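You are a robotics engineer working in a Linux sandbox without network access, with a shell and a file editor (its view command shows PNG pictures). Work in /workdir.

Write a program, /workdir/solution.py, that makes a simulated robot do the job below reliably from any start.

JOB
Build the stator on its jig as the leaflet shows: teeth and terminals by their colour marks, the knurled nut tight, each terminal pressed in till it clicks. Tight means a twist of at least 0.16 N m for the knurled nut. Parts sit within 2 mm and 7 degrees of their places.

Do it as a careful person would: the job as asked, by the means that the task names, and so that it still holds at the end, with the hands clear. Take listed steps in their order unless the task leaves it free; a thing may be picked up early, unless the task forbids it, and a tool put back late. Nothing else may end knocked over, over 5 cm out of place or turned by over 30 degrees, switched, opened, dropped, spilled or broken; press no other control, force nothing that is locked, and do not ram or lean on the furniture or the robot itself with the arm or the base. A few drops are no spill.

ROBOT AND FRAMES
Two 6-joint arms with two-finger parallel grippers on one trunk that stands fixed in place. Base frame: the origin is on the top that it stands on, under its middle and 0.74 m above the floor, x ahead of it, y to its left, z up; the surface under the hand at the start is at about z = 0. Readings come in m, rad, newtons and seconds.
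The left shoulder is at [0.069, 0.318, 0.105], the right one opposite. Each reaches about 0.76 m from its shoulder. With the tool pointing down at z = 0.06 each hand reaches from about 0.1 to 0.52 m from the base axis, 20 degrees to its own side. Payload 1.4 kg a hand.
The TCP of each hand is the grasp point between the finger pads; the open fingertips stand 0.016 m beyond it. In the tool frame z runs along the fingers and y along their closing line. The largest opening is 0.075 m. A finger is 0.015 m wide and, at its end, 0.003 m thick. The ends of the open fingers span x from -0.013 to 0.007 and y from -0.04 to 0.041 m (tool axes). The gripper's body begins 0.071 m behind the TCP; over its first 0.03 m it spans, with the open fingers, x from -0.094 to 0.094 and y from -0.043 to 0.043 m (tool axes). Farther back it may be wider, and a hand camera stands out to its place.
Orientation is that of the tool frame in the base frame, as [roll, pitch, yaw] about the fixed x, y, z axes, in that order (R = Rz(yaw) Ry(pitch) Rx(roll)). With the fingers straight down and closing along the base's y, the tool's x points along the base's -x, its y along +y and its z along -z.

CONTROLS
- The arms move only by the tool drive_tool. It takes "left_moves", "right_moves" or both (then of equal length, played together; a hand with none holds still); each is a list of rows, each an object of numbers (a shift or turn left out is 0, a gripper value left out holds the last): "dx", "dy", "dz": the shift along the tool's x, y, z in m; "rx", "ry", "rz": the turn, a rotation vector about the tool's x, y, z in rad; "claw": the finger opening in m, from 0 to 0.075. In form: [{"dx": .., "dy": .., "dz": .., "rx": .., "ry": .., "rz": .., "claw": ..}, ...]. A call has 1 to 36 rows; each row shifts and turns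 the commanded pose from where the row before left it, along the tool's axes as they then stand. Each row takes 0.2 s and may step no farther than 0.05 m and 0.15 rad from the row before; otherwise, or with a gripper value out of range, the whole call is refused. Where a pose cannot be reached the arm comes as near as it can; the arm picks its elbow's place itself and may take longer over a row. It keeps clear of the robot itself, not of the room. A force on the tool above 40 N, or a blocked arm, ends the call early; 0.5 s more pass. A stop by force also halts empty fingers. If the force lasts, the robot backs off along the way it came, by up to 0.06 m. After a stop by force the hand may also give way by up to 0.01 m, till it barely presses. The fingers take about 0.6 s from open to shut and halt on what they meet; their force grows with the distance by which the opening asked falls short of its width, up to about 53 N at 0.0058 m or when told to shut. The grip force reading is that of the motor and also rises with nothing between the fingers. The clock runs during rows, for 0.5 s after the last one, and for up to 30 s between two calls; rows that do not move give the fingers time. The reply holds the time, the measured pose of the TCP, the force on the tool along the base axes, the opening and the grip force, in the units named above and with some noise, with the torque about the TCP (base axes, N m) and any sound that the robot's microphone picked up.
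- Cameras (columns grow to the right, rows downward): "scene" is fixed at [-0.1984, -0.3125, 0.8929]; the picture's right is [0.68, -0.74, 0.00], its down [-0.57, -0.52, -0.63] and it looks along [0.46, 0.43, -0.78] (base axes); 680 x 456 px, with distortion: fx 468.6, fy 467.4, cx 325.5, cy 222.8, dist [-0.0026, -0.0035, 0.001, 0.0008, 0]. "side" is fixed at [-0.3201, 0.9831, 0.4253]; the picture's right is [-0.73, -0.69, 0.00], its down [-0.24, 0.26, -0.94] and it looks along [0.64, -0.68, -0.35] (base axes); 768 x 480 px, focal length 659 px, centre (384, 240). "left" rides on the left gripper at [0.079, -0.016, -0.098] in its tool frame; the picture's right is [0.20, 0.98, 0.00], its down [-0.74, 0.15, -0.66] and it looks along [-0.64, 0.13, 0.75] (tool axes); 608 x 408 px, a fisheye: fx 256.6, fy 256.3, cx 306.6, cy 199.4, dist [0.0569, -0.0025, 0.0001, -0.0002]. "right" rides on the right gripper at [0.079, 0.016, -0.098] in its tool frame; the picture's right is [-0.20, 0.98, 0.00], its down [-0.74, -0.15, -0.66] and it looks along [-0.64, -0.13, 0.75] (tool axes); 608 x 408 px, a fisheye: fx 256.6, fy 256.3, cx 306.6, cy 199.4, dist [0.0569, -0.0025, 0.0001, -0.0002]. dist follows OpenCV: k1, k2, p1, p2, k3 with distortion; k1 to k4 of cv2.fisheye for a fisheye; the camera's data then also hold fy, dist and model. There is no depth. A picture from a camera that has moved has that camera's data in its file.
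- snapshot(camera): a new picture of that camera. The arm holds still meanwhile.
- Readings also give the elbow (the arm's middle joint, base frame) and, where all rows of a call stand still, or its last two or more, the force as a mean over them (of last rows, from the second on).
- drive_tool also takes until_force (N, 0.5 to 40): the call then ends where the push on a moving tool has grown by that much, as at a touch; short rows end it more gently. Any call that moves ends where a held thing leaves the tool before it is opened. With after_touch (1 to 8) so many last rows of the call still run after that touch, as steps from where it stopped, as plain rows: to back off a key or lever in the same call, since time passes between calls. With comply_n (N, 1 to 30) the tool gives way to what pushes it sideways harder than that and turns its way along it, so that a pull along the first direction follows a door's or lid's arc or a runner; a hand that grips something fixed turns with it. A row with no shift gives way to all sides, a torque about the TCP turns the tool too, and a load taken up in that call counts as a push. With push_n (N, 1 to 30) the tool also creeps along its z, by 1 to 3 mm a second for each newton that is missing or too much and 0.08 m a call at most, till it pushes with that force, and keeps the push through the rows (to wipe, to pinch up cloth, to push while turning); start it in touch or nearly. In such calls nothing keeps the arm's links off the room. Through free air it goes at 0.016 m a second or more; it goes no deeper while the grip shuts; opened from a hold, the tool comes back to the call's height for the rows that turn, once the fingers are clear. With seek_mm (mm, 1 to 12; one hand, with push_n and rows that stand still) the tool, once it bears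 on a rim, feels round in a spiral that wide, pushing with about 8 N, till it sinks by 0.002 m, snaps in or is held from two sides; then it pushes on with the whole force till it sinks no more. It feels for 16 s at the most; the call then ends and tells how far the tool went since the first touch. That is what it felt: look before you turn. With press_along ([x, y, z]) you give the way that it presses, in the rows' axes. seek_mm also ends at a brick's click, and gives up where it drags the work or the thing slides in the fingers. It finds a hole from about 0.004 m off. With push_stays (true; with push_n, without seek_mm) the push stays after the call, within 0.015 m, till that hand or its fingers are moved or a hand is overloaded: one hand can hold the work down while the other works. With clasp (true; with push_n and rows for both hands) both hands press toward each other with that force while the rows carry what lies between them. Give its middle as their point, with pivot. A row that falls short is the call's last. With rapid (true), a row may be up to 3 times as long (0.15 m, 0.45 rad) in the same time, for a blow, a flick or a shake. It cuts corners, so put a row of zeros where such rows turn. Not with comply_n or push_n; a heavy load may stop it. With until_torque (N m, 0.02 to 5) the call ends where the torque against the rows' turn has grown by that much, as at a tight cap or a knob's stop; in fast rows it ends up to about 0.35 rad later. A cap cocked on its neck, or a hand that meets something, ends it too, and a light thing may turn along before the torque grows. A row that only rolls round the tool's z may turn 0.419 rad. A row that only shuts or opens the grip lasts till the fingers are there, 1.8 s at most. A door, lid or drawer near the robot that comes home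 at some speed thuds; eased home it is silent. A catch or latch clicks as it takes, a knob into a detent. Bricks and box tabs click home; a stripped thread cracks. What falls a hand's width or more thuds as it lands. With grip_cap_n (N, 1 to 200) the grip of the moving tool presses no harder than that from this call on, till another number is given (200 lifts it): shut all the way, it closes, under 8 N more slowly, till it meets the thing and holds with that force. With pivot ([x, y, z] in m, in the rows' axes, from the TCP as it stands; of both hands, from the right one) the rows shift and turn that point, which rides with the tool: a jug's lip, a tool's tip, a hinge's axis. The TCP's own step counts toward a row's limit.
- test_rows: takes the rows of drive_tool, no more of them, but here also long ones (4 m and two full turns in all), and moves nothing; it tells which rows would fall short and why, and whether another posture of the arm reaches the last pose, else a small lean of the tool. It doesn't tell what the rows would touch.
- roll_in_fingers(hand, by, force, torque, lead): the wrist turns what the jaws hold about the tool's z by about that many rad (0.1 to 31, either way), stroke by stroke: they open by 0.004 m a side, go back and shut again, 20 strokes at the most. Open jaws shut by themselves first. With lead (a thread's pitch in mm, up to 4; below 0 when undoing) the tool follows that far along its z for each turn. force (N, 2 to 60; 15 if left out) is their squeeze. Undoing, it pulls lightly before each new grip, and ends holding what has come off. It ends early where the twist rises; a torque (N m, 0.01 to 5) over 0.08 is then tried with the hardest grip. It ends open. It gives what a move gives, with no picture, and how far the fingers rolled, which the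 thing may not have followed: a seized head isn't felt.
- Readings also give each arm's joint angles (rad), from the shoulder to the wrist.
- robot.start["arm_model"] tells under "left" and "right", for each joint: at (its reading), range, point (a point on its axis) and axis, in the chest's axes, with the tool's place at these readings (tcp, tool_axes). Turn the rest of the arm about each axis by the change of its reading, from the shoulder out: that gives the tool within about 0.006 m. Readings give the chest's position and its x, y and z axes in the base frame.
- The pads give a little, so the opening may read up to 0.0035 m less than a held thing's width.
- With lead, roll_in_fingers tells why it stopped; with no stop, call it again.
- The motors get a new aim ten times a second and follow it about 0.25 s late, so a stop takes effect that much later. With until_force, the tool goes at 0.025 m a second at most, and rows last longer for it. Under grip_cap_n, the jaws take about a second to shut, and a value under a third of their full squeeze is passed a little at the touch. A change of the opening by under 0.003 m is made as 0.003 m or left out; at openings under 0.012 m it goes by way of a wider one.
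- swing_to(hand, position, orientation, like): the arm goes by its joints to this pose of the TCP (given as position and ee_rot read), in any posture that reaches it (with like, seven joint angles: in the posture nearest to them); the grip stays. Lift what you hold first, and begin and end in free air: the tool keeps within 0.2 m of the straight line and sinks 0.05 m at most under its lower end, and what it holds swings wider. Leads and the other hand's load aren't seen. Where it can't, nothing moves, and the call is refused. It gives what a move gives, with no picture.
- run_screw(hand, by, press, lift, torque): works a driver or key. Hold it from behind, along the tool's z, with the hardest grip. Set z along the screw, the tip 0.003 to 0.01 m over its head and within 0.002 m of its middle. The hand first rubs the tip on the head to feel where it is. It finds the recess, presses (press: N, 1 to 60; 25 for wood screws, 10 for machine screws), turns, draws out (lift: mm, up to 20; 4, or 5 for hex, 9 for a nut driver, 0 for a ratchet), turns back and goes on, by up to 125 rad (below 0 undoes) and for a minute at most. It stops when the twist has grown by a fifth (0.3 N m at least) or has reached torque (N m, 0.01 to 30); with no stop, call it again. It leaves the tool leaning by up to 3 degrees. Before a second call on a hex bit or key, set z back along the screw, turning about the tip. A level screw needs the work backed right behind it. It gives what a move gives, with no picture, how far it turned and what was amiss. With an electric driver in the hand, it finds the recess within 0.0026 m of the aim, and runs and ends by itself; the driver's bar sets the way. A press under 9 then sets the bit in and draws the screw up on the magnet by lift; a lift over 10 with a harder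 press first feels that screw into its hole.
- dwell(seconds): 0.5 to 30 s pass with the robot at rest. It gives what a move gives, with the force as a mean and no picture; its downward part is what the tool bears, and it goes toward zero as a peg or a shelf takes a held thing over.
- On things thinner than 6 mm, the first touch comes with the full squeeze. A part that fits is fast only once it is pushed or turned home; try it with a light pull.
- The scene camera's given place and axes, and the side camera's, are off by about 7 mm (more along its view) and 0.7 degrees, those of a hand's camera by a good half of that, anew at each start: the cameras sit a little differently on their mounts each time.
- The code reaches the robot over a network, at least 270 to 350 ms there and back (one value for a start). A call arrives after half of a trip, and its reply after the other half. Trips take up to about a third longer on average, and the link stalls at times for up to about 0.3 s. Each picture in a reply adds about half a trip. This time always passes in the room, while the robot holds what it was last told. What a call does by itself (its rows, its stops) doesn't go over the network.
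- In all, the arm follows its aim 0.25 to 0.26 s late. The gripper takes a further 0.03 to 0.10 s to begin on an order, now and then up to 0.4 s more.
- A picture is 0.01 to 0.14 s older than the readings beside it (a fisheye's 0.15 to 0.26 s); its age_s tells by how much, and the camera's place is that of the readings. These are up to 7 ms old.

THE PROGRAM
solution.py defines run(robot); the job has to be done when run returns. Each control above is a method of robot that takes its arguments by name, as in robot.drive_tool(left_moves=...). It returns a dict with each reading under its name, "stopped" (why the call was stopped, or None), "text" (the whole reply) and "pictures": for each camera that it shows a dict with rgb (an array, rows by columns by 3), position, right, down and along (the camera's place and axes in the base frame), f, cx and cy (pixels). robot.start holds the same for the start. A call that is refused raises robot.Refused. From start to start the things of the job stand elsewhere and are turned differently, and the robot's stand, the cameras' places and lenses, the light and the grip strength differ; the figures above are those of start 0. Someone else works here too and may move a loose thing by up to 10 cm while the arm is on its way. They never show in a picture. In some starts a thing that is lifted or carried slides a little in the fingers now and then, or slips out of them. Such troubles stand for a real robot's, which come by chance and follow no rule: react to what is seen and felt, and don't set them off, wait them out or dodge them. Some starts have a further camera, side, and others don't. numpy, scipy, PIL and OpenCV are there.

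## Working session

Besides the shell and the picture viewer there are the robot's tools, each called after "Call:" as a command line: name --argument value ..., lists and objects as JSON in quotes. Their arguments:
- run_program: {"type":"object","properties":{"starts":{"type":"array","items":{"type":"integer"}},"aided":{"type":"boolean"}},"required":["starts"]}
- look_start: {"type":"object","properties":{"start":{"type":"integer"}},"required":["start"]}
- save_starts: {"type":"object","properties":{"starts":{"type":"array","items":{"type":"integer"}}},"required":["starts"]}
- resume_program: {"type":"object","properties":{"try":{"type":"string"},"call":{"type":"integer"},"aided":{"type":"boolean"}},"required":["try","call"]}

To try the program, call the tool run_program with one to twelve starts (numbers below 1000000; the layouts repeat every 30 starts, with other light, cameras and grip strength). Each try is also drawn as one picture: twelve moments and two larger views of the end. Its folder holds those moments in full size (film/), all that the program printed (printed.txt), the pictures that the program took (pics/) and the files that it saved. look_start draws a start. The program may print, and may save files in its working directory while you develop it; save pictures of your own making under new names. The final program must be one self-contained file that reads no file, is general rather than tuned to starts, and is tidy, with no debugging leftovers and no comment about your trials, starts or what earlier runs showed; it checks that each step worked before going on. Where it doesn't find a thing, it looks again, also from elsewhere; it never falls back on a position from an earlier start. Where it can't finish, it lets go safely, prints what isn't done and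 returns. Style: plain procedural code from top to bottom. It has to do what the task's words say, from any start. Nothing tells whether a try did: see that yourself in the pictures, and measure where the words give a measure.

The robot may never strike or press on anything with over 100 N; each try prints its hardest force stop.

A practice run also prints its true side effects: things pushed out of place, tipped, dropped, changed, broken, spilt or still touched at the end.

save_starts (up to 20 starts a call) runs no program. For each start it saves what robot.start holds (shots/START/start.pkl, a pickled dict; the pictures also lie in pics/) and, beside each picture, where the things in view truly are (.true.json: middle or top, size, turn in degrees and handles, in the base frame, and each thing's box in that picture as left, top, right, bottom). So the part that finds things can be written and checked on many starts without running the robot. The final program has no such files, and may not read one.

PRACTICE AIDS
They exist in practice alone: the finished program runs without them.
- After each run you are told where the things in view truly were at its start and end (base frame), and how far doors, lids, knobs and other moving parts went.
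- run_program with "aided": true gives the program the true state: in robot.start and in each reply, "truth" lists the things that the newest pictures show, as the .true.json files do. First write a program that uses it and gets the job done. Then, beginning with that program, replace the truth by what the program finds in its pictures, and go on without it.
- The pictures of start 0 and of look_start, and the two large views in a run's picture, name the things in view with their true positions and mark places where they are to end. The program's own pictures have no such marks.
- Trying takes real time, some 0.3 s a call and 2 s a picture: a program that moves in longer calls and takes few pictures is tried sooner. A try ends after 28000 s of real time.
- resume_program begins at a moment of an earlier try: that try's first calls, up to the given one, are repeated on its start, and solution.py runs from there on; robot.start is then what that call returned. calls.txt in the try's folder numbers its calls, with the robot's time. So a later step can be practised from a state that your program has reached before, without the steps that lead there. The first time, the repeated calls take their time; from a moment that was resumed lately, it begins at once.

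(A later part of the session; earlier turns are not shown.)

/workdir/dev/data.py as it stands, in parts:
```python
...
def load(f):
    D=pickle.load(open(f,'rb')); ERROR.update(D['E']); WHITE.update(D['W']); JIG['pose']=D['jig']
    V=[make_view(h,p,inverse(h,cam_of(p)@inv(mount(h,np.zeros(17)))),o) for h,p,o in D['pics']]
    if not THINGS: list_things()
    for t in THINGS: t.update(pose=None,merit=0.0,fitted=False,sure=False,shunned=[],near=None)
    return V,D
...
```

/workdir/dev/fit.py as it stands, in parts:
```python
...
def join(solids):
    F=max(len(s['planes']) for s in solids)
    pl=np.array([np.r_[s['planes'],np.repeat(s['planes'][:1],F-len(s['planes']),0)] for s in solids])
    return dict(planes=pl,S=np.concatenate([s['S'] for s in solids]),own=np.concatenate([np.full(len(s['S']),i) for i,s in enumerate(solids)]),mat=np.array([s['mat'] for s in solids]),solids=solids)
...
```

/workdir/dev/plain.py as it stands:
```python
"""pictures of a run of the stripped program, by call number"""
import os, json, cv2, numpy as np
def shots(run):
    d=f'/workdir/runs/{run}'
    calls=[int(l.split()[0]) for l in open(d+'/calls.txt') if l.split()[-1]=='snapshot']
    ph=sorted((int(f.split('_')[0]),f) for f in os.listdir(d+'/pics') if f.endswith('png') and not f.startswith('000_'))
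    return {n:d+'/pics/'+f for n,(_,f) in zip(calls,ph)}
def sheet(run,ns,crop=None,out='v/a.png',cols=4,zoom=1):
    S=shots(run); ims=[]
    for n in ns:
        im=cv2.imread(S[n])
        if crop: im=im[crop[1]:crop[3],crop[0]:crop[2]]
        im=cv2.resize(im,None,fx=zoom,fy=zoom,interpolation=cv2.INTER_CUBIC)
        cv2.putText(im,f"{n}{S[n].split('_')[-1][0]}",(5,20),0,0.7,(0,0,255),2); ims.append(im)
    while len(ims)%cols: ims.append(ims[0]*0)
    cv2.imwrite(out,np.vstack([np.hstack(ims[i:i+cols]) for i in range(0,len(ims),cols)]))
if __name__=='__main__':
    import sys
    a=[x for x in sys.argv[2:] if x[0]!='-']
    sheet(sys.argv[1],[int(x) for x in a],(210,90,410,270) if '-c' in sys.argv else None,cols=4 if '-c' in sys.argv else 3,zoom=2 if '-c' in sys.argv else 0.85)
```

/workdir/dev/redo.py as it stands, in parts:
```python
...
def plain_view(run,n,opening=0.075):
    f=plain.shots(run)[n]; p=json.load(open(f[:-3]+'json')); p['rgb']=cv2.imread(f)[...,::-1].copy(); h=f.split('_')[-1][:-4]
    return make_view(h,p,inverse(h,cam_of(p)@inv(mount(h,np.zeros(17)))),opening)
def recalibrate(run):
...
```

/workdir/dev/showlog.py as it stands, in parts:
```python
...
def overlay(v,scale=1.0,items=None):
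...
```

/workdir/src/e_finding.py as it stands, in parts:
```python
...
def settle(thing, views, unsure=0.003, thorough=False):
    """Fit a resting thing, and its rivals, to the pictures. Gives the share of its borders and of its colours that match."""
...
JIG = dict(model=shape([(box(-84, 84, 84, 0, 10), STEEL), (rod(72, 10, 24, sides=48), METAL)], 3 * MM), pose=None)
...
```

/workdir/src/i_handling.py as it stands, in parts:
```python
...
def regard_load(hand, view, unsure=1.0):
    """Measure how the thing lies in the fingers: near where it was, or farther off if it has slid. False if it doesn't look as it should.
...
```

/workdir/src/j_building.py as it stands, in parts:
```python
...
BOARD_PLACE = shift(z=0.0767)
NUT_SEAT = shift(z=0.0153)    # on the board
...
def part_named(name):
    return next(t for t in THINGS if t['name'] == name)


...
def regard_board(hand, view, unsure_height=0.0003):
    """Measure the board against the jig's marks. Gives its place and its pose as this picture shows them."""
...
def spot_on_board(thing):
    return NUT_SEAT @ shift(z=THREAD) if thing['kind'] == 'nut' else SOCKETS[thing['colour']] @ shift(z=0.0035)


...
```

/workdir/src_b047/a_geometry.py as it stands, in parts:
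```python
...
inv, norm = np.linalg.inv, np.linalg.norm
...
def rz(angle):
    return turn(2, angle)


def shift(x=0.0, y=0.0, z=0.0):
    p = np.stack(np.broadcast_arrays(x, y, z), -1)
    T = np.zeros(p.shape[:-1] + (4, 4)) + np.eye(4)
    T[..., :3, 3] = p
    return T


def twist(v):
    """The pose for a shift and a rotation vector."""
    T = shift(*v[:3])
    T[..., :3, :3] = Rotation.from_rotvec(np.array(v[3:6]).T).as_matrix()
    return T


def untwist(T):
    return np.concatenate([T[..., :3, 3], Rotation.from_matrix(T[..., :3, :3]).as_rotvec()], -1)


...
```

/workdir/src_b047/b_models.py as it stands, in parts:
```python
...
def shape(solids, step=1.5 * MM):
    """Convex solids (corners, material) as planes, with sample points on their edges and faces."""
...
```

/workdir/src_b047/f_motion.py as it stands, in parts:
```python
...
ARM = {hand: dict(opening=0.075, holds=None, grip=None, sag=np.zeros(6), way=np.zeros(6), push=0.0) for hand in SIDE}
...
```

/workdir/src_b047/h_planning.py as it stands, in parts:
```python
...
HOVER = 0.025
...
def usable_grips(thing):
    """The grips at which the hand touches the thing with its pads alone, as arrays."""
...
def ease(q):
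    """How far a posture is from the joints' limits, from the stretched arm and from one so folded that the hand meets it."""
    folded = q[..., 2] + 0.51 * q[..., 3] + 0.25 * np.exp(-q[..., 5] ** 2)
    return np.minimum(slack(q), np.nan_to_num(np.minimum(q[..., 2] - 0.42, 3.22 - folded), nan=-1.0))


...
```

View /workdir/v/a.png

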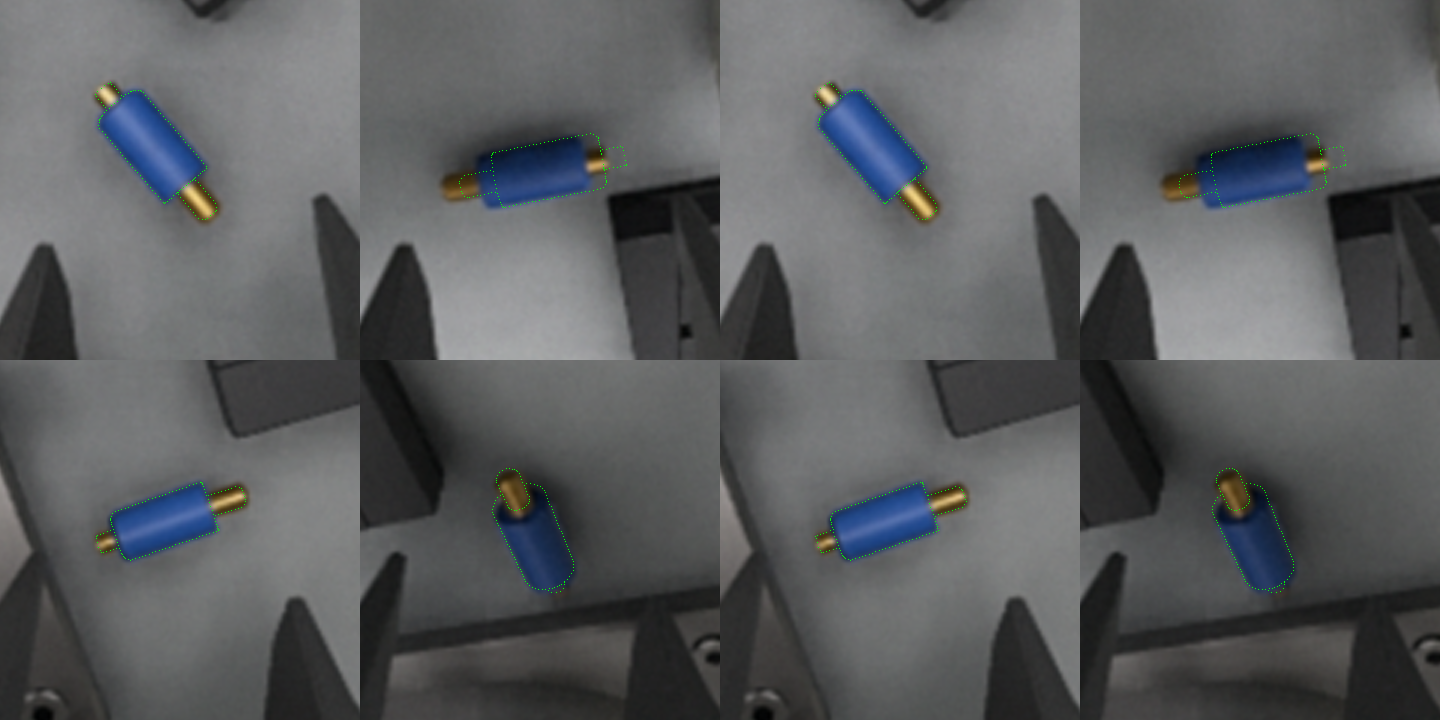

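```bash
cd /workdir && grep -h -A14 "over socket" runs/047_start32/debug.txt | grep -v "home\|travel\|call" | head -24 | cut -c1-170; python3 dev/plain.py 048_start118 1767 1769 1784 1786 1801 1803 1820 1837 1885 1887 1908 1926 2009 2027 2045 2063 -c
```

```text
[676] over socket board[0.29, 0.025, 0.084]-90/0
[680]    at 0.011 (-0.7 0.0 11.4 | 0.0 -0.1 0.0) [-0.2, 3.2, 1.6] 
[681]    at 0.008 (-0.1 -0.2 7.9 | 0.0 -0.1 0.0) [-0.5, 0.4, 0.2] 
[682]    at 0.005 (0.1 0.2 5.8 | 0.2 -0.1 0.1) [-0.2, 0.5, 1.3] 
[683]    at 0.002 (0.3 0.0 3.9 | 0.2 -0.2 -0.1) [-0.5, -0.2, 1.0] 
[684]    at -0.001 (-0.1 -0.2 0.4 | 0.2 -0.2 0.1) [-0.3, 0.5, 0.9] 
[685]    at -0.004 (0.0 -0.2 0.1 | 0.2 -0.3 0.1) [0.2, -0.1, 2.9] 
[686]    at -0.007 (1.0 -0.1 -0.1 | 0.2 -0.6 0.0) [-0.4, 0.0, 3.0] 
[687]    press 5 (0.1 -1.1 -1.3 | -0.2 -0.2 -0.1) [0.4, -2.7, 3.7] 
[688]    press 10 (-0.6 -1.0 -2.9 | -0.4 0.2 -0.1) [0.6, 0.7, 10.8] 
[689]    press 15 (-1.3 -1.8 -4.8 | -0.7 0.3 0.1) [0.4, -1.1, 16.7] snap
--
[742] over socket board[0.29, 0.025, 0.084]-92/0
[744]    at 0.011 (0.2 -0.3 10.2 | 0.1 0.1 0.2) [0.0, -1.1, 0.7] 
[745]    at 0.008 (-0.2 -0.8 8.5 | -0.0 -0.0 0.2) [-0.7, 0.0, 0.1] 
[746]    at 0.005 (0.3 -0.2 4.9 | -0.1 -0.1 0.2) [0.3, -0.8, 1.4] 
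[747]    at 0.002 (0.6 -0.8 4.7 | -0.3 -0.3 0.1) [0.3, -1.2, 1.6] 
[748]    at -0.001 (0.8 -1.8 4.5 | -0.5 -0.5 0.2) [1.2, -0.8, 2.5] 
[749]    at -0.004 (1.2 -2.3 4.3 | -0.9 -0.9 0.2) [0.5, -0.7, 3.1] 
[750]    press 5 (-1.4 -0.3 -1.9 | 0.4 0.8 -0.3) [-2.9, -0.9, 1.6] 
[751]    press 10 (-1.9 -0.5 -3.8 | -0.0 0.6 -0.1) [0.0, -1.0, 11.9] 
[752]    press 15 (-2.6 -0.0 -5.8 | 0.5 0.8 -0.4) [0.8, -1.2, 15.8] snap
[758] locate 0.567 (0.5 -0.8 2.1 | -0.0 -0.0 0.1)
[758] board 0.47 (-0.3 1.0 0.5 | 0.0 0.0 -1.4) mandrel[0.289, 0.025, 0.065]-124/0 board[0.289, 0.026, 0.084]-91/0 nut[0.289, 0.025, 0.102]-175/0
```

View /workdir/v/a.png

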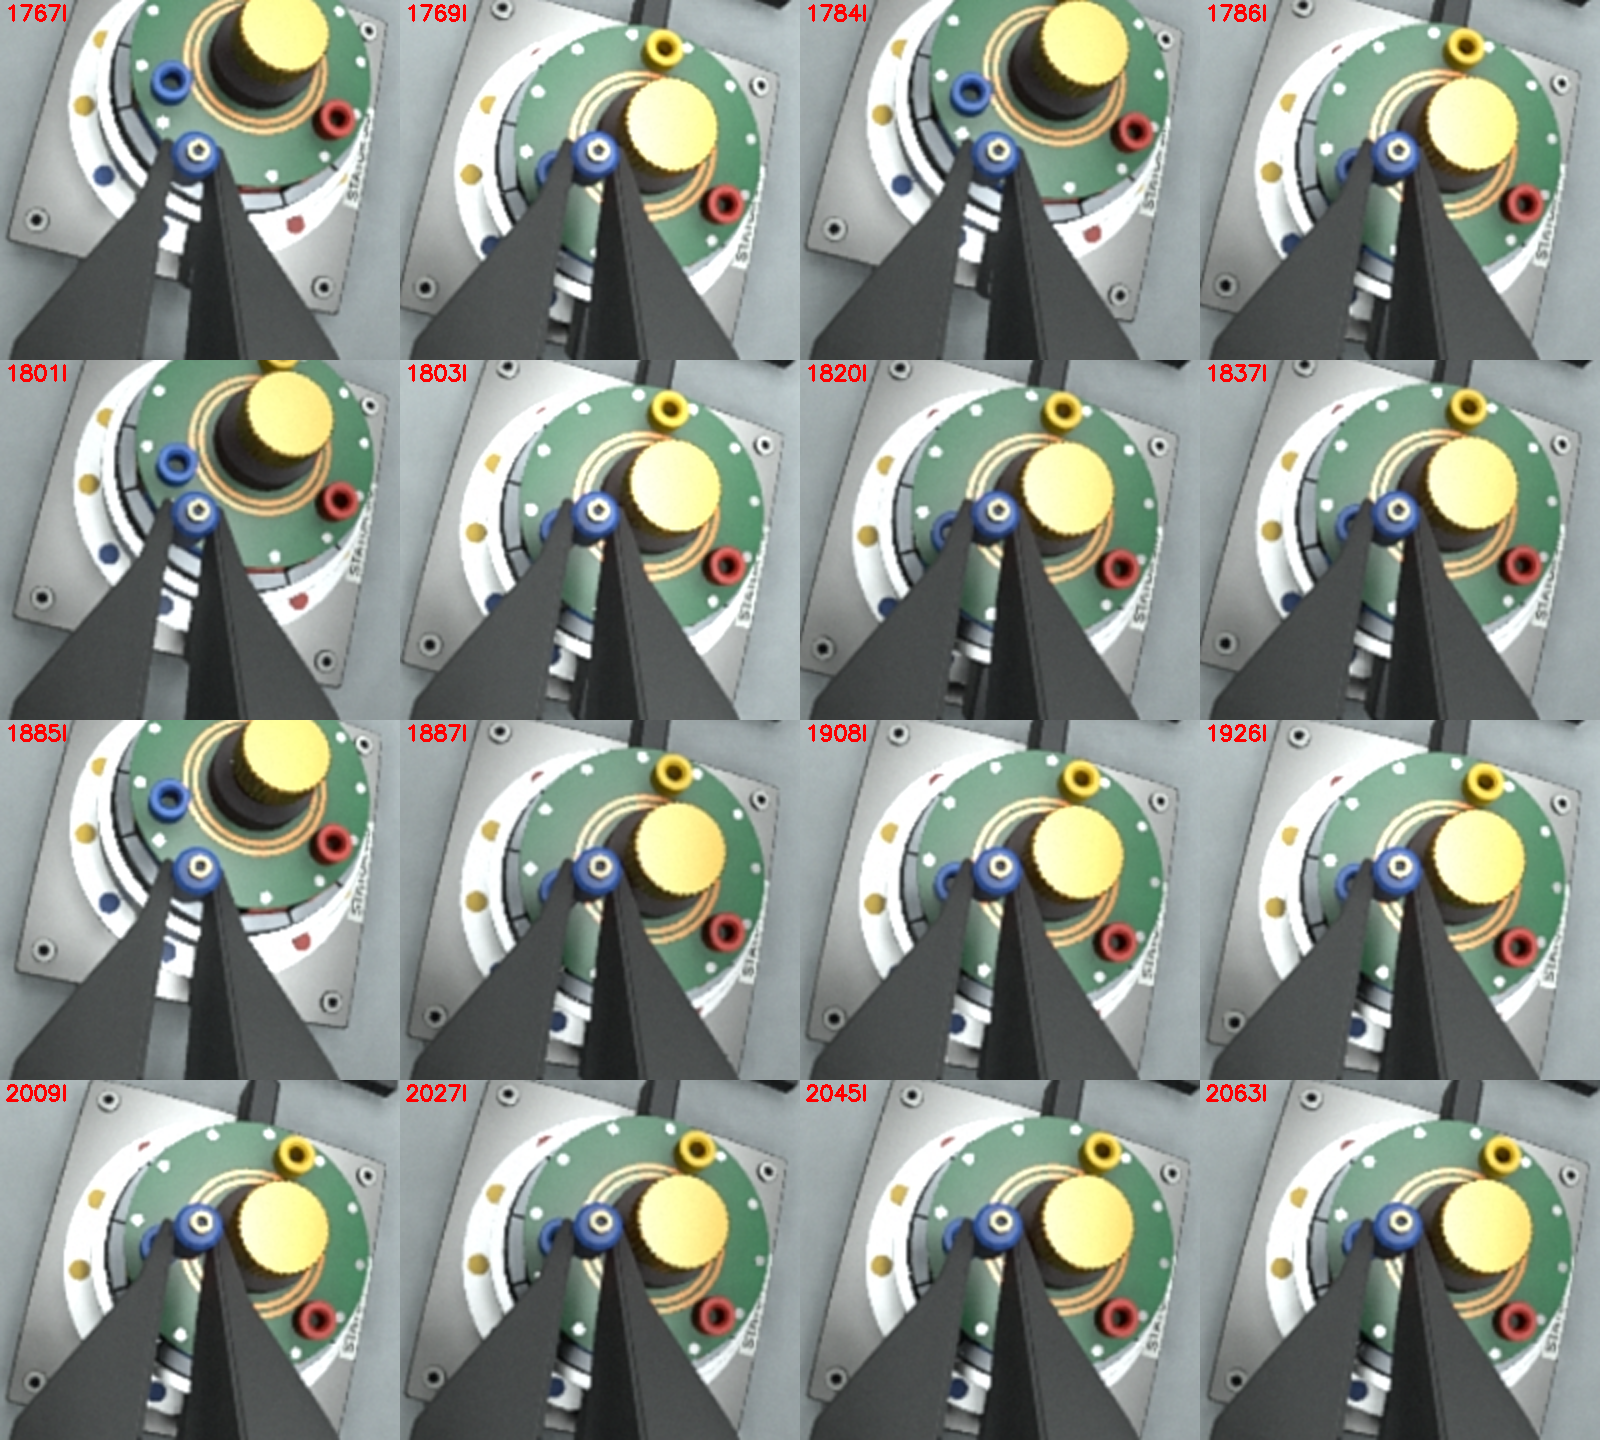

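```bash
cd /workdir && cat > t95.py <<'E'
exec(open('/workdir/dev/redo.py').read())
def truths(*a): return ''
run='048_start118'; recalibrate(run)
t=part_named('blue terminal'); b=part_named('board'); b.update(pose=JIG['pose']@BOARD_PLACE,fitted=True)
n_=part_named('nut'); n_.update(pose=b['pose']@NUT_SEAT,fitted=True)
G=usable_grips(t); F=G['tool'][G['final']]; ims=[]
for n in (737,739,1767,1769,1803,1887,2009,2063):
    v=plain_view(run,n,0.0107); h=v['hand']
    grips=[inv(f) for f in F]; g=max(grips,key=lambda g:(v['tool']@g)[2,2])
    ARM[h].update(holds=t,grip=g)
    print(n,'axis',(v['tool']@g)[:3,2].round(3),'joints',v['joints'].round(2),'ease',ease(v['joints']).round(2))
    place,seen=regard_board(h,v,0.002)
    print('   tip to socket',mm(inv(seen@spot_on_board(t))@v['tool']@g), 'in tool', ((inv(v['tool'])@seen@spot_on_board(t)@shift(z=0.02)-g)[:3,3]*1e3).round(1))
    ims.append(overlay(v,3,[(t['model'],v['tool']@g),(b['model'],seen)])[270:690,700:1120])
sheet(ims,4)
E
export OMP_NUM_THREADS=1 OPENBLAS_NUM_THREADS=1; time python3 t95.py
```

```text
737 axis [-0.012  0.008  1.   ] joints [-0.18 -0.21  2.35  0.96  0.75  1.66] ease 0.36
locate 0.567 (0.7 1.4 1.6 | 0.1 -0.0 0.2)
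board 0.478 (0.4 0.5 0.9 | -0.0 0.0 0.2) 
   tip to socket (15.5 20.6 17.0 | -0.5 -0.9 -135.3) in tool [19.6 -3.8 16.6]
739 axis [0.005 0.004 1.   ] joints [-0.05 -0.21  2.35  0.84  0.78  1.84] ease 0.21
locate 0.492 (-0.2 0.3 2.1 | 0.0 0.0 -0.1)
board 0.503 (0.4 0.3 0.3 | -0.0 -0.0 0.3) 
   tip to socket (-2.2 -0.7 17.8 | -0.3 0.3 -135.3) in tool [ 0.2 -1.  -3. ]
1767 axis [ 0.021 -0.002  1.   ] joints [-0.13  0.02  2.15  1.11  0.76  1.46] ease 0.42
locate 0.585 (-0.3 0.9 2.1 | 0.0 -0.0 -0.1)
board 0.506 (0.3 -1.7 0.4 | -0.0 0.0 -26.0) 
   tip to socket (9.0 29.5 15.8 | -0.5 1.3 -119.6) in tool [24.1 -6.7 18.5]
1769 axis [0.028 0.008 1.   ] joints [-0.02 -0.01  2.17  1.01  0.75  1.62] ease 0.44
locate 0.464 (0.2 -0.1 0.4 | -0.0 -0.0 0.0)
board 0.502 (0.0 -1.1 1.8 | 0.0 0.0 -26.4) 
   tip to socket (-5.9 2.5 18.9 | -1.4 1.5 -119.4) in tool [ 0.4 -6.3 -1.4]
1803 axis [ 0.022 -0.003  1.   ] joints [-0.01 -0.02  2.16  1.01  0.76  1.63] ease 0.43
locate 0.475 (0.1 -0.2 0.6 | -0.0 -0.0 0.1)
board 0.494 (-0.2 -0.9 1.8 | 0.0 0.0 -27.4) 
   tip to socket (-4.6 2.5 20.1 | -0.5 1.4 -118.2) in tool [ 0.1 -5.2  0. ]
1887 axis [ 0.032 -0.     1.   ] joints [-0.01  0.04  2.12  1.05  0.76  1.58] ease 0.48
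locate 0.524 (-0.2 -0.3 1.0 | -0.1 -0.0 0.2)
board 0.474 (0.8 -0.6 1.2 | -0.0 -0.0 -31.9) 
   tip to socket (-5.0 2.0 18.5 | -1.0 1.9 -116.5) in tool [ 0.9 -5.3 -1.4]
2009 axis [0.025 0.002 1.   ] joints [0.01 0.   2.15 0.99 0.76 1.65] ease 0.41
locate 0.515 (-0.0 0.0 0.7 | -0.0 -0.0 -0.1)
board 0.467 (0.2 -1.4 1.4 | -0.0 -0.0 -41.1) 
   tip to socket (-4.8 2.6 19.4 | -1.0 1.3 -105.0) in tool [ 1.4 -5.3  0.4]
2063 axis [ 0.022 -0.001  1.   ] joints [0.01 0.   2.15 0.98 0.76 1.65] ease 0.41
locate 0.535 (0.1 0.0 0.8 | -0.0 -0.0 0.1)
board 0.481 (0.3 -1.1 1.2 | -0.0 -0.0 -43.3) 
   tip to socket (-4.2 4.0 18.7 | -0.8 1.3 -102.7) in tool [ 3.1 -4.9  1.1]
real	0m2.870s
user	0m2.797s
sys	0m0.076s
```

View /workdir/v/a.png

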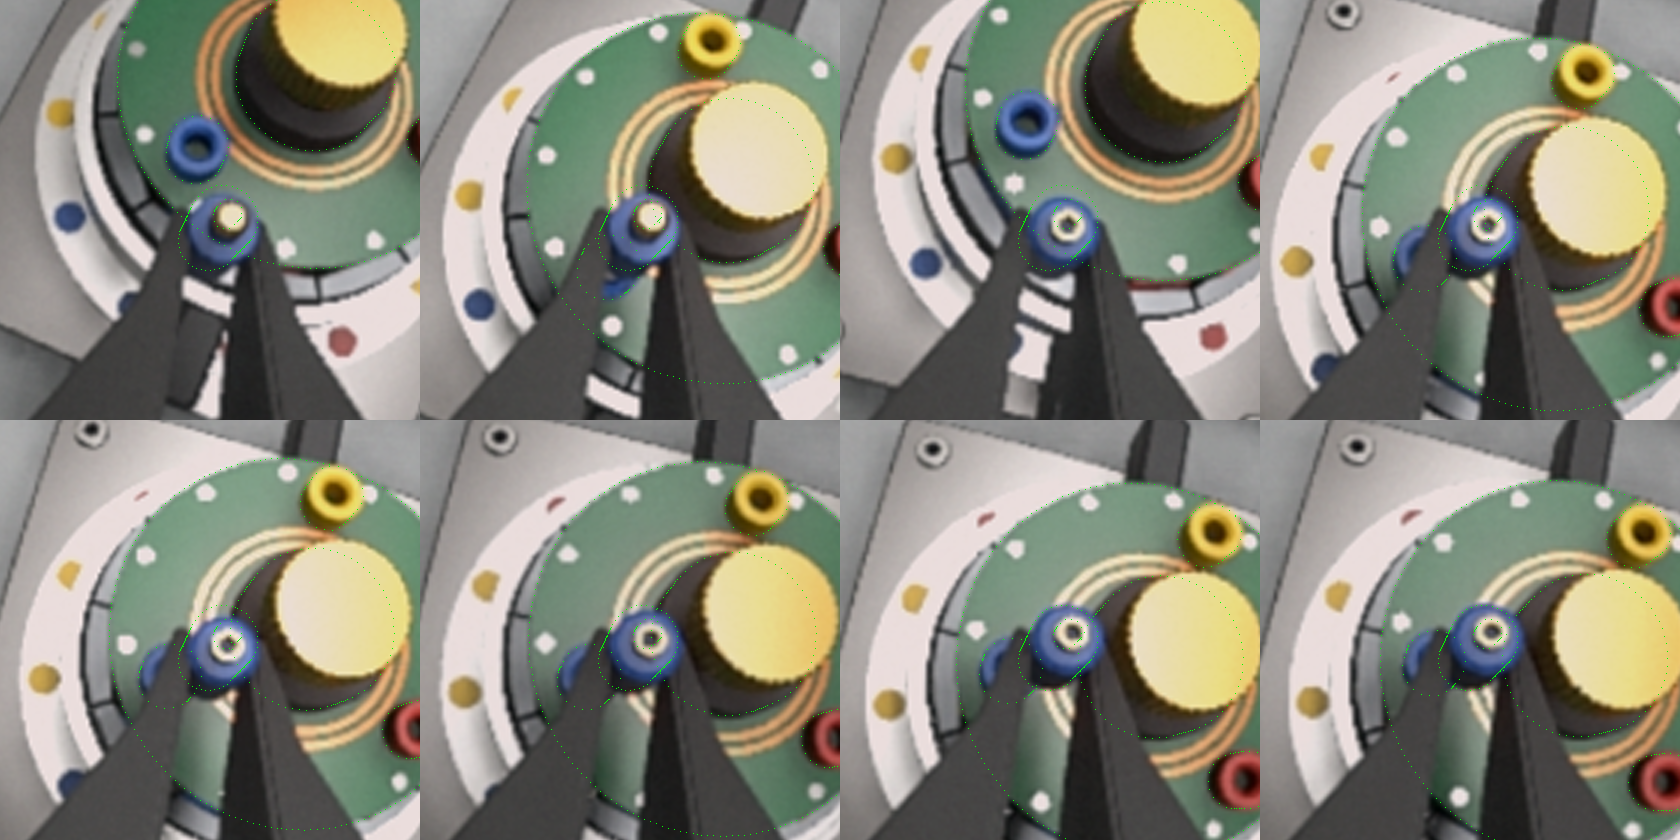

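```bash
cd /workdir && cat > t96.py <<'E'
exec(open('/workdir/dev/redo.py').read())
def truths(*a): return ''
def truth_near(*a): return ''
run='048_start118'; recalibrate(run)
t=part_named('blue terminal'); b=part_named('board'); b.update(pose=JIG['pose']@BOARD_PLACE@rz(-0.46),fitted=True)
n_=part_named('nut'); n_.update(pose=b['pose']@NUT_SEAT,fitted=True)
G=usable_grips(t); F=G['tool'][G['final']]; ims=[]
for seq in ((1755,1762,1765,1767),(1870,1880,1883,1885),(1993,2002,2005,2007)):
    v=plain_view(run,seq[0],0.0237); h=v['hand']
    g=inv(F[2]); t.update(pose=shift(z=-HOVER)@v['tool']@g,sure=True); ARM[h]['holds']=None
    for n,u in zip(seq[:2],(0.005,0.002)):
        v=plain_view(run,n,0.0237); before=t['pose']; print(n,settle(t,[v],u,True),mm(inv(before)@t['pose']),t['pose'][:3,2].round(2)); ims.append(overlay(v,3,[(t['model'],t['pose'])])[270:690,700:1120])
    off=untwist(inv(v['tool'])@t['pose']@F[2]); print('off',mm(twist(off)))
    ARM[h].update(holds=t,grip=twist(off*[1,0,1,0,1,0])@g)
    for n,u in zip(seq[2:],(1.0,0.0)):
        v=plain_view(run,n,0.0107); regard_load(h,v,u); print(n,'grip',((ARM[h]['grip']-g)[:3,3]*1e3).round(1))
        ims.append(overlay(v,3,[(t['model'],v['tool']@ARM[h]['grip'])])[270:690,700:1120])
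sheet(ims,4)
E
export OMP_NUM_THREADS=1 OPENBLAS_NUM_THREADS=1; time python3 t96.py
```

```text
1755 (np.float64(0.3586765705742533), np.float64(0.9391758548764491)) (1.3 -1.4 1.3 | -1.3 0.4 0.1) [ 0.88 -0.46  0.1 ]
1762 (np.float64(0.1388106424141421), np.float64(0.5776862308368179)) (0.2 -0.5 0.2 | -1.1 0.2 0.1) [ 0.89 -0.45  0.09]
off (0.8 -2.5 -4.5 | -0.8 -0.4 -1.7)
load 0 [0.27 0.28] [0.56 0.56] (0.3 0.3 -0.2 | -0.0 0.0 0.0)
1765 grip [ 0.7 -0.3 -4.2]
load 1 [0.41 0.46] [0.57 0.79] (0.8 -0.0 -3.0 | 0.1 -0.2 -0.0)
1767 grip [-0.6 -0.2 -1.5]
1870 (np.float64(0.40777255789312505), np.float64(0.9391857888602227)) (0.6 -6.9 1.6 | -1.4 0.3 0.1) [-0.03  1.    0.09]
1880 (np.float64(0.22976361947777502), np.float64(0.6407943577777631)) (0.8 2.6 0.1 | -0.4 0.1 0.0) [-0.04  1.    0.09]
off (2.5 5.6 -4.2 | -2.0 -0.3 -1.2)
load 0 [0.34 0.4 ] [0.87 0.66] (-0.1 0.2 -0.4 | -0.0 0.0 0.0)
1883 grip [ 2.  -0.2 -4. ]
load 0 [0.54 0.45] [0.87 0.81] (0.0 0.0 0.0 | 0.0 0.0 -0.0)
1885 grip [ 2.  -0.2 -4. ]
1993 (np.float64(0.41543811730921765), np.float64(0.9350551368090405)) (-0.0 -6.4 2.7 | -1.0 0.3 0.1) [-0.03  1.    0.09]
2002 (np.float64(0.23952348966872303), np.float64(0.6407698636902386)) (0.7 1.3 0.8 | -1.0 0.3 0.1) [-0.04  1.    0.09]
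off (2.1 5.6 -4.5 | -2.0 -0.6 -1.4)
load 0 [0.39 0.37] [0.64 0.64] (1.3 0.0 -0.0 | -0.0 0.0 0.0)
2005 grip [ 2.8 -0.  -3.7]
load 1 [0.45 0.49] [0.64 0.78] (0.8 0.1 -2.4 | 0.1 -0.2 0.0)
2007 grip [ 1.8 -0.1 -1.4]
real	0m3.031s
user	0m2.958s
sys	0m0.080s
```

View /workdir/v/a.png

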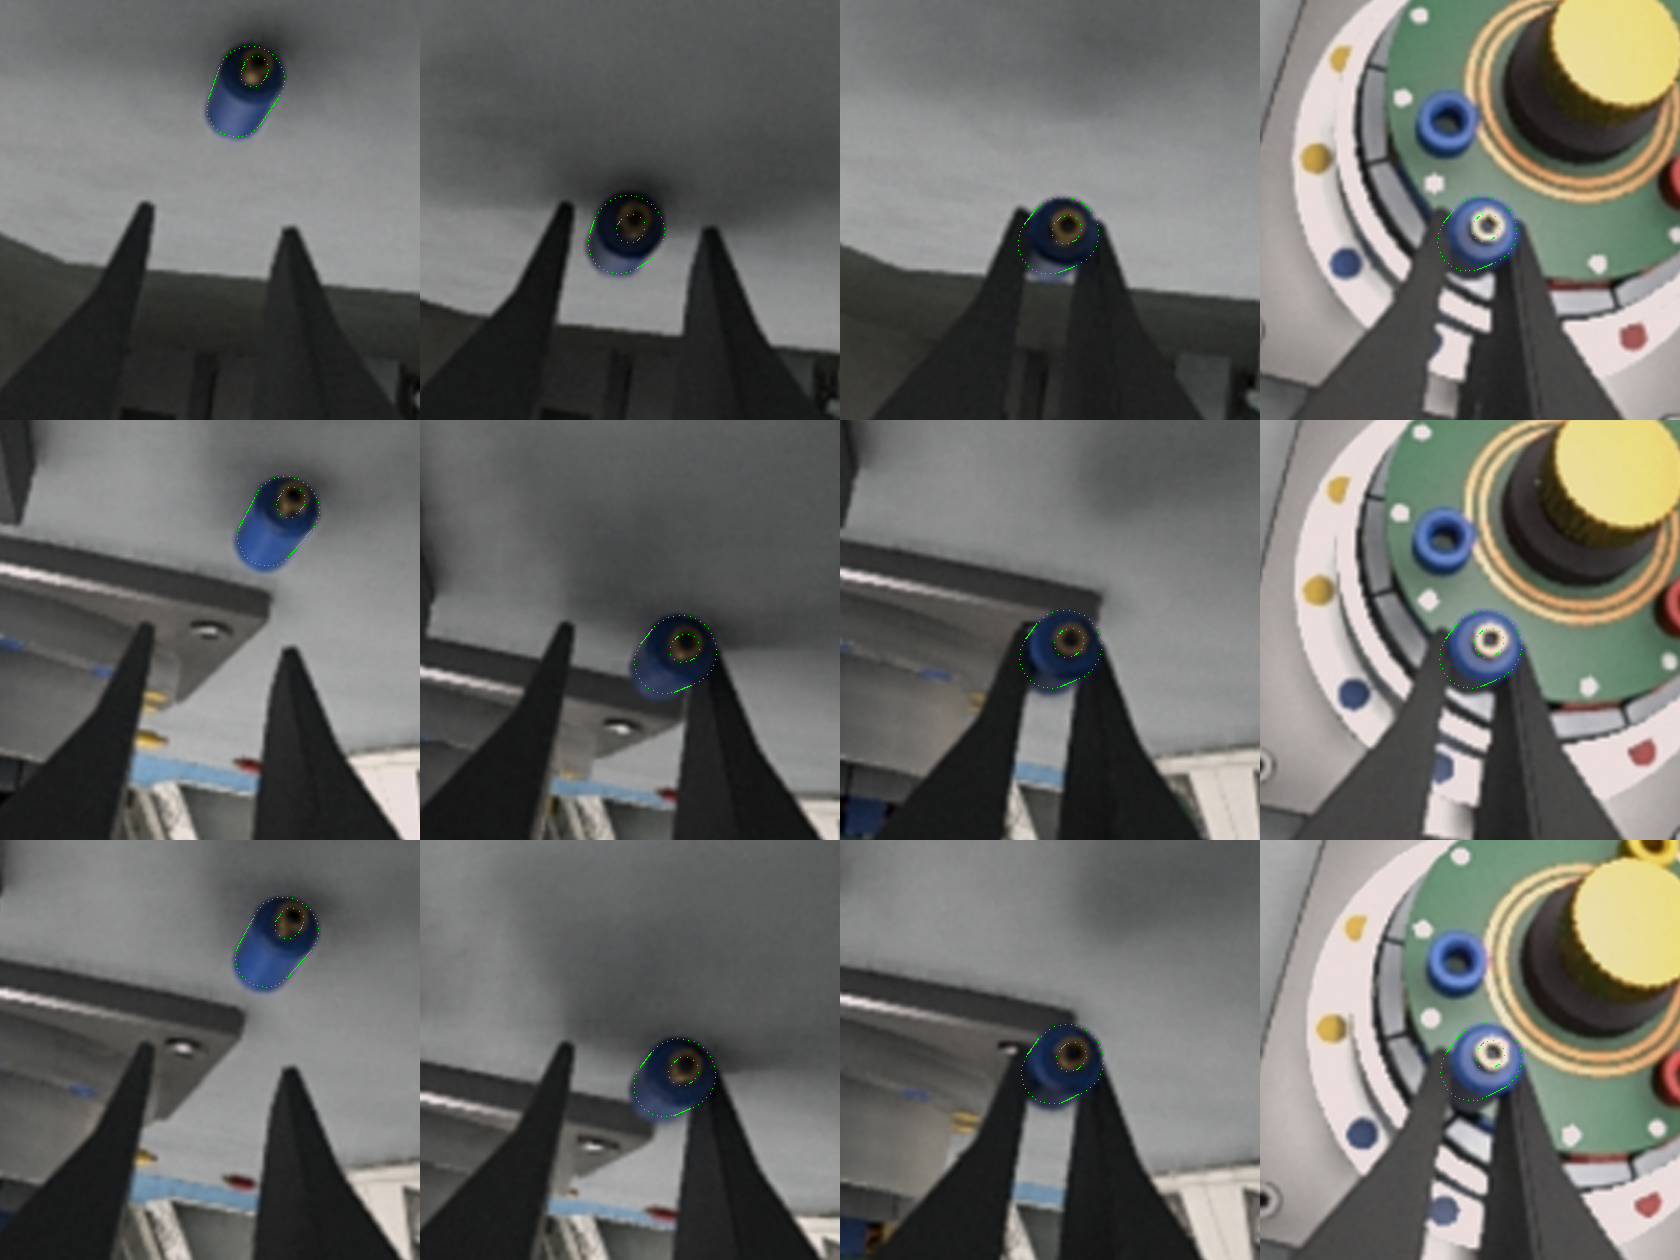

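```bash
cd /workdir && for r in 047_start32 047_start45 047_start56 042_start76; do echo $r; grep -h "   travel\|press 15\|press 25\|draw" runs/$r/debug.txt | awk '{ if ($2=="travel") { sub(/\(.*\)/,""); print } else print $1,$2,$3 }' | tail -42 | cut -c1-90 | paste - - | column -t -s$'\t' | cut -c1-170; done 2>&1 | head -100
```

```text
047_start32
bash: line 395: column: command not found
047_start45
bash: line 395: column: command not found
047_start56
bash: line 395: column: command not found
042_start76
bash: line 395: column: command not found
```

```bash
cd /workdir && cat > t97.py <<'E'
import pickle,glob,numpy as np
np.set_printoptions(precision=0,suppress=True,linewidth=200)
for f in sorted(glob.glob('runs/04[2-7]_*/servo.pkl')):
    S=pickle.load(open(f,'rb'))
    if len(S)<100: continue
    out=[]
    for h in ('left','right'):
        sag=np.array([s[7] for s in S if s[0]==h and not s[1]])*1e3
        if len(sag)<20: continue
        k=len(sag)//5
        out.append(f"{h[0]} n={len(sag)} first {np.median(sag[:k],0)} last {np.median(sag[-k:],0)} sat {(np.abs(sag)>34.9).any(1).sum()}")
    print(f[5:18],' | '.join(out))
E
python3 t97.py
```

```text
042_start36/s l n=177 first [-4. -3.  0.  2. -1. -2.] last [ -3. -16.  12.  -2.   1.  -1.] sat 5 | r n=328 first [-0.  4.  3. -1. -1. -1.] last [ 7. -1. -2.  1.  1. 12.] sat 0
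042_start39/s l n=270 first [-4.  4. -2.  0.  0. -2.] last [-4. -4.  7. -4. -0. -5.] sat 0 | r n=67 first [-1. -3.  3.  1. -1. -3.] last [-5.  2.  3. -2. -1. -5.] sat 1
042_start55/s l n=280 first [-0.  1.  2.  1.  2. -0.] last [-1. -7.  7.  8. -2.  2.] sat 3 | r n=58 first [-2.  2.  0. -0.  0. -2.] last [-1.  7. -3. -2. -2. -3.] sat 0
042_start61/s l n=279 first [ 2. -1.  1.  3.  0.  3.] last [ 3.  1.  8. -8.  1.  6.] sat 0 | r n=100 first [-1. -1. -1.  2.  1.  0.] last [ -4.  -6.   5.  -1.  -1. -10.] sat 0
042_start76/s l n=323 first [-1.  1.  0.  1.  0. -3.] last [  5. -14.  18.  -7.  -4.  -4.] sat 1 | r n=184 first [ 0. -2.  5. -3. -1. -0.] last [ 2.  2.  2. -4. -1.  1.] sat 0
042_start80/s l n=240 first [ 1.  2.  0.  2. -1.  1.] last [-10.  -3.  10. -13.  -1. -11.] sat 0 | r n=136 first [ 0. -1. -0.  0.  1. -1.] last [-6.  4. -0.  2.  2. -3.] sat 0
045_start36/s l n=200 first [-7.  6.  4.  8. -3. -2.] last [-2.  2.  2.  1.  0. -1.] sat 89 | r n=29 first [  3. -13.   8.   3.   0.   0.] last [-4.  7. -6.  6. -1. -1.] sat 0
047_start32/s l n=184 first [-1. -0.  2.  1. -2. -1.] last [ -5.  -1. -10.  14.  -6.  -6.] sat 0 | r n=142 first [-0.  3. -1.  0. -0.  1.] last [-1.  2. -3.  2. -2. -1.] sat 0
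047_start45/s l n=33 first [ 4. -1. -1. -2. -0. -2.] last [ 1. 11.  3. 33. 14. -0.] sat 1 | r n=308 first [ 1.  5. -3.  5. -0.  1.] last [  8.  -8. -18.  34.  -5.  11.] sat 30
047_start49/s l n=65 first [ 0. -1. -0. -0. -0. -2.] last [ 7. -0. 10.  1. -1.  3.] sat 0 | r n=411 first [ 1.  4.  0.  1.  0. -2.] last [-2. -8. -9. 15. -2.  3.] sat 0
047_start56/s l n=334 first [-2.  3.  3.  1.  0. -2.] last [ -3.  10. -35.  25.   1.  -4.] sat 37 | r n=84 first [ 1. -2.  1.  0. -0.  0.] last [11. -8.  6.  5.  2.  8.] sat 0
047_start77/s l n=157 first [-4.  3.  0. -1. -4. -3.] last [-11.   0.   6.  -5.  -4.  -3.] sat 0 | r n=116 first [-2.  1.  2. -2.  1. -0.] last [-1. -0. -3.  3. -2. -2.] sat 0
047_start98/s l n=562 first [-3.  5. -0.  1. -1.  0.] last [-10.   4.  -6.  -0.  -6.   8.] sat 3 | r n=596 first [-1.  2. -4.  5. -1. -1.] last [-20. -17.  26. -12.  -6. -21.] sat 67
```

```bash
cd /workdir && cat > t97.py <<'E'
import pickle,glob,numpy as np,cv2
ims=[]
for r,h in (('047_start56','left'),('047_start45','right'),('047_start98','right'),('042_start76','left')):
    S=[s for s in pickle.load(open(f'runs/{r}/servo.pkl','rb')) if s[0]==h]
    im=np.full((260,1400,3),255,np.uint8); k=1400/len(S)
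    for i,s in enumerate(S):
        c={None:(255,255,255),'tooth':(200,200,255),'nut':(100,220,255),'terminal':(255,200,150)}.get(s[2],(200,255,200))
        cv2.rectangle(im,(int(i*k),0),(int(i*k+k),12),c,-1)
    cv2.line(im,(0,130),(1400,130),(180,180,180))
    for j,c in enumerate(((0,0,0),(0,0,255),(0,160,0),(255,0,0),(200,0,200),(0,180,220))):
        cv2.polylines(im,[np.array([(i*k,130-s[7][j]*3200) for i,s in enumerate(S)],np.int32)],False,c)
    cv2.putText(im,r,(5,250),0,0.6,(0,0,0)); ims.append(im)
cv2.imwrite('v/a.png',np.vstack(ims))
E
python3 t97.py
```

```text
(no output)
```

View /workdir/v/a.png

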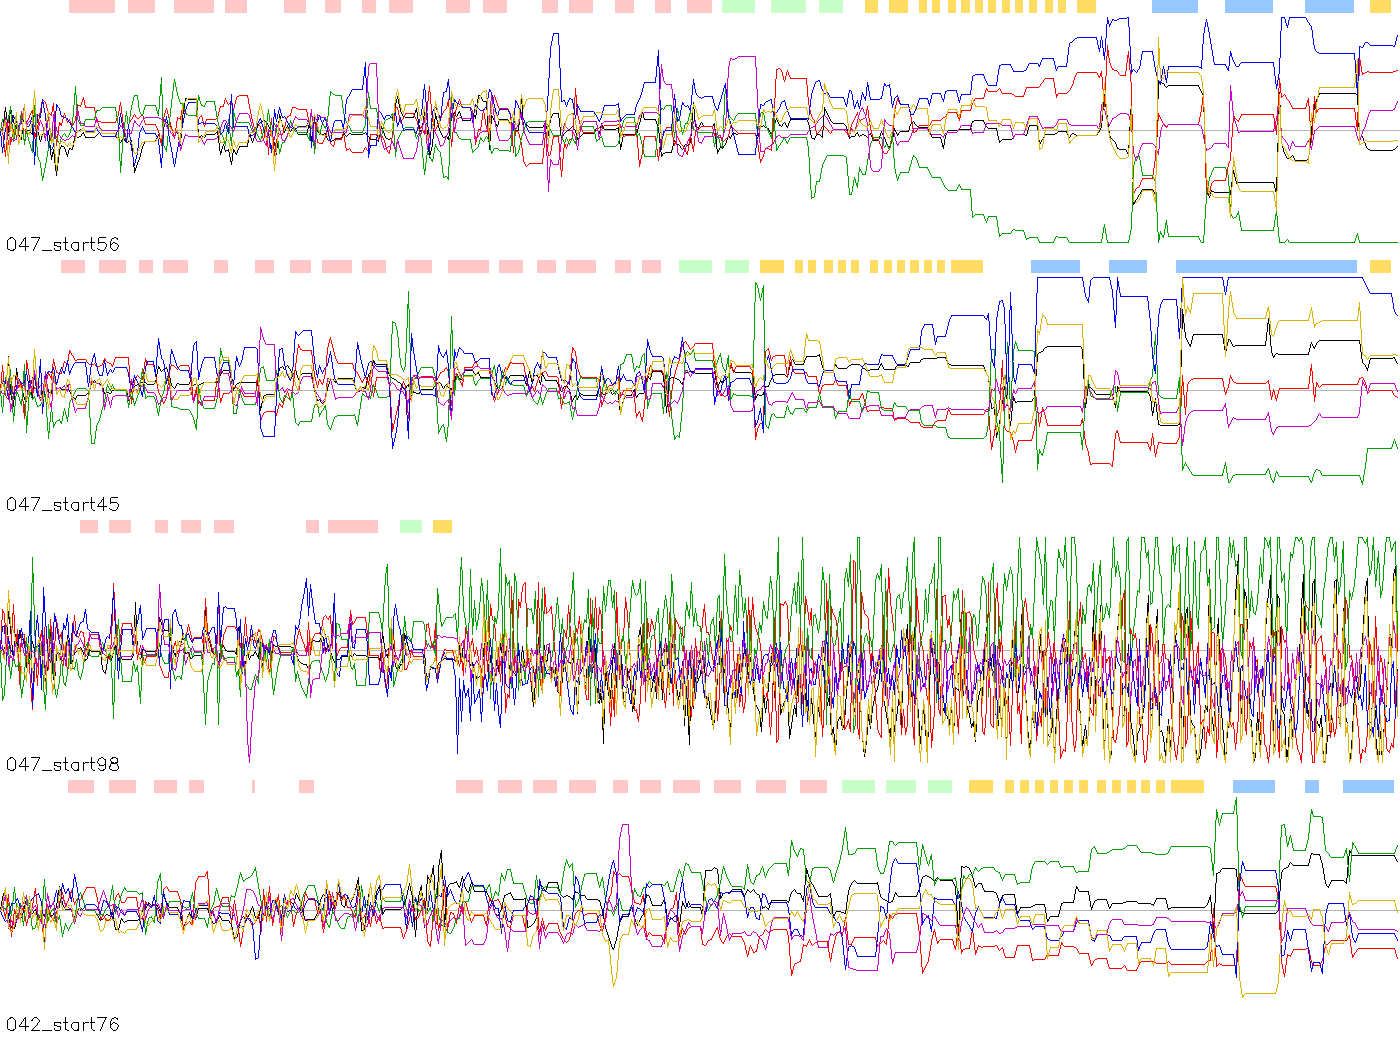

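```bash
cd /workdir && python3 dev/plain.py 048_start102 800 802 806 812 817 830 838 841 843 845 866 945 953 956 959 961 963 965 967 972 980 983 985 988 990 992 994 999 1002 1005 1007 1009 -c && python3 -c "
import cv2; a=cv2.imread('/workdir/v/a.png'); a=cv2.resize(a,None,fx=0.62,fy=0.62,interpolation=cv2.INTER_AREA); h=a.shape[0]//2; import numpy as np; cv2.imwrite('/workdir/v/a.png',np.hstack([a[:h],a[h:2*h]]))"
```

```text
(no output)
```

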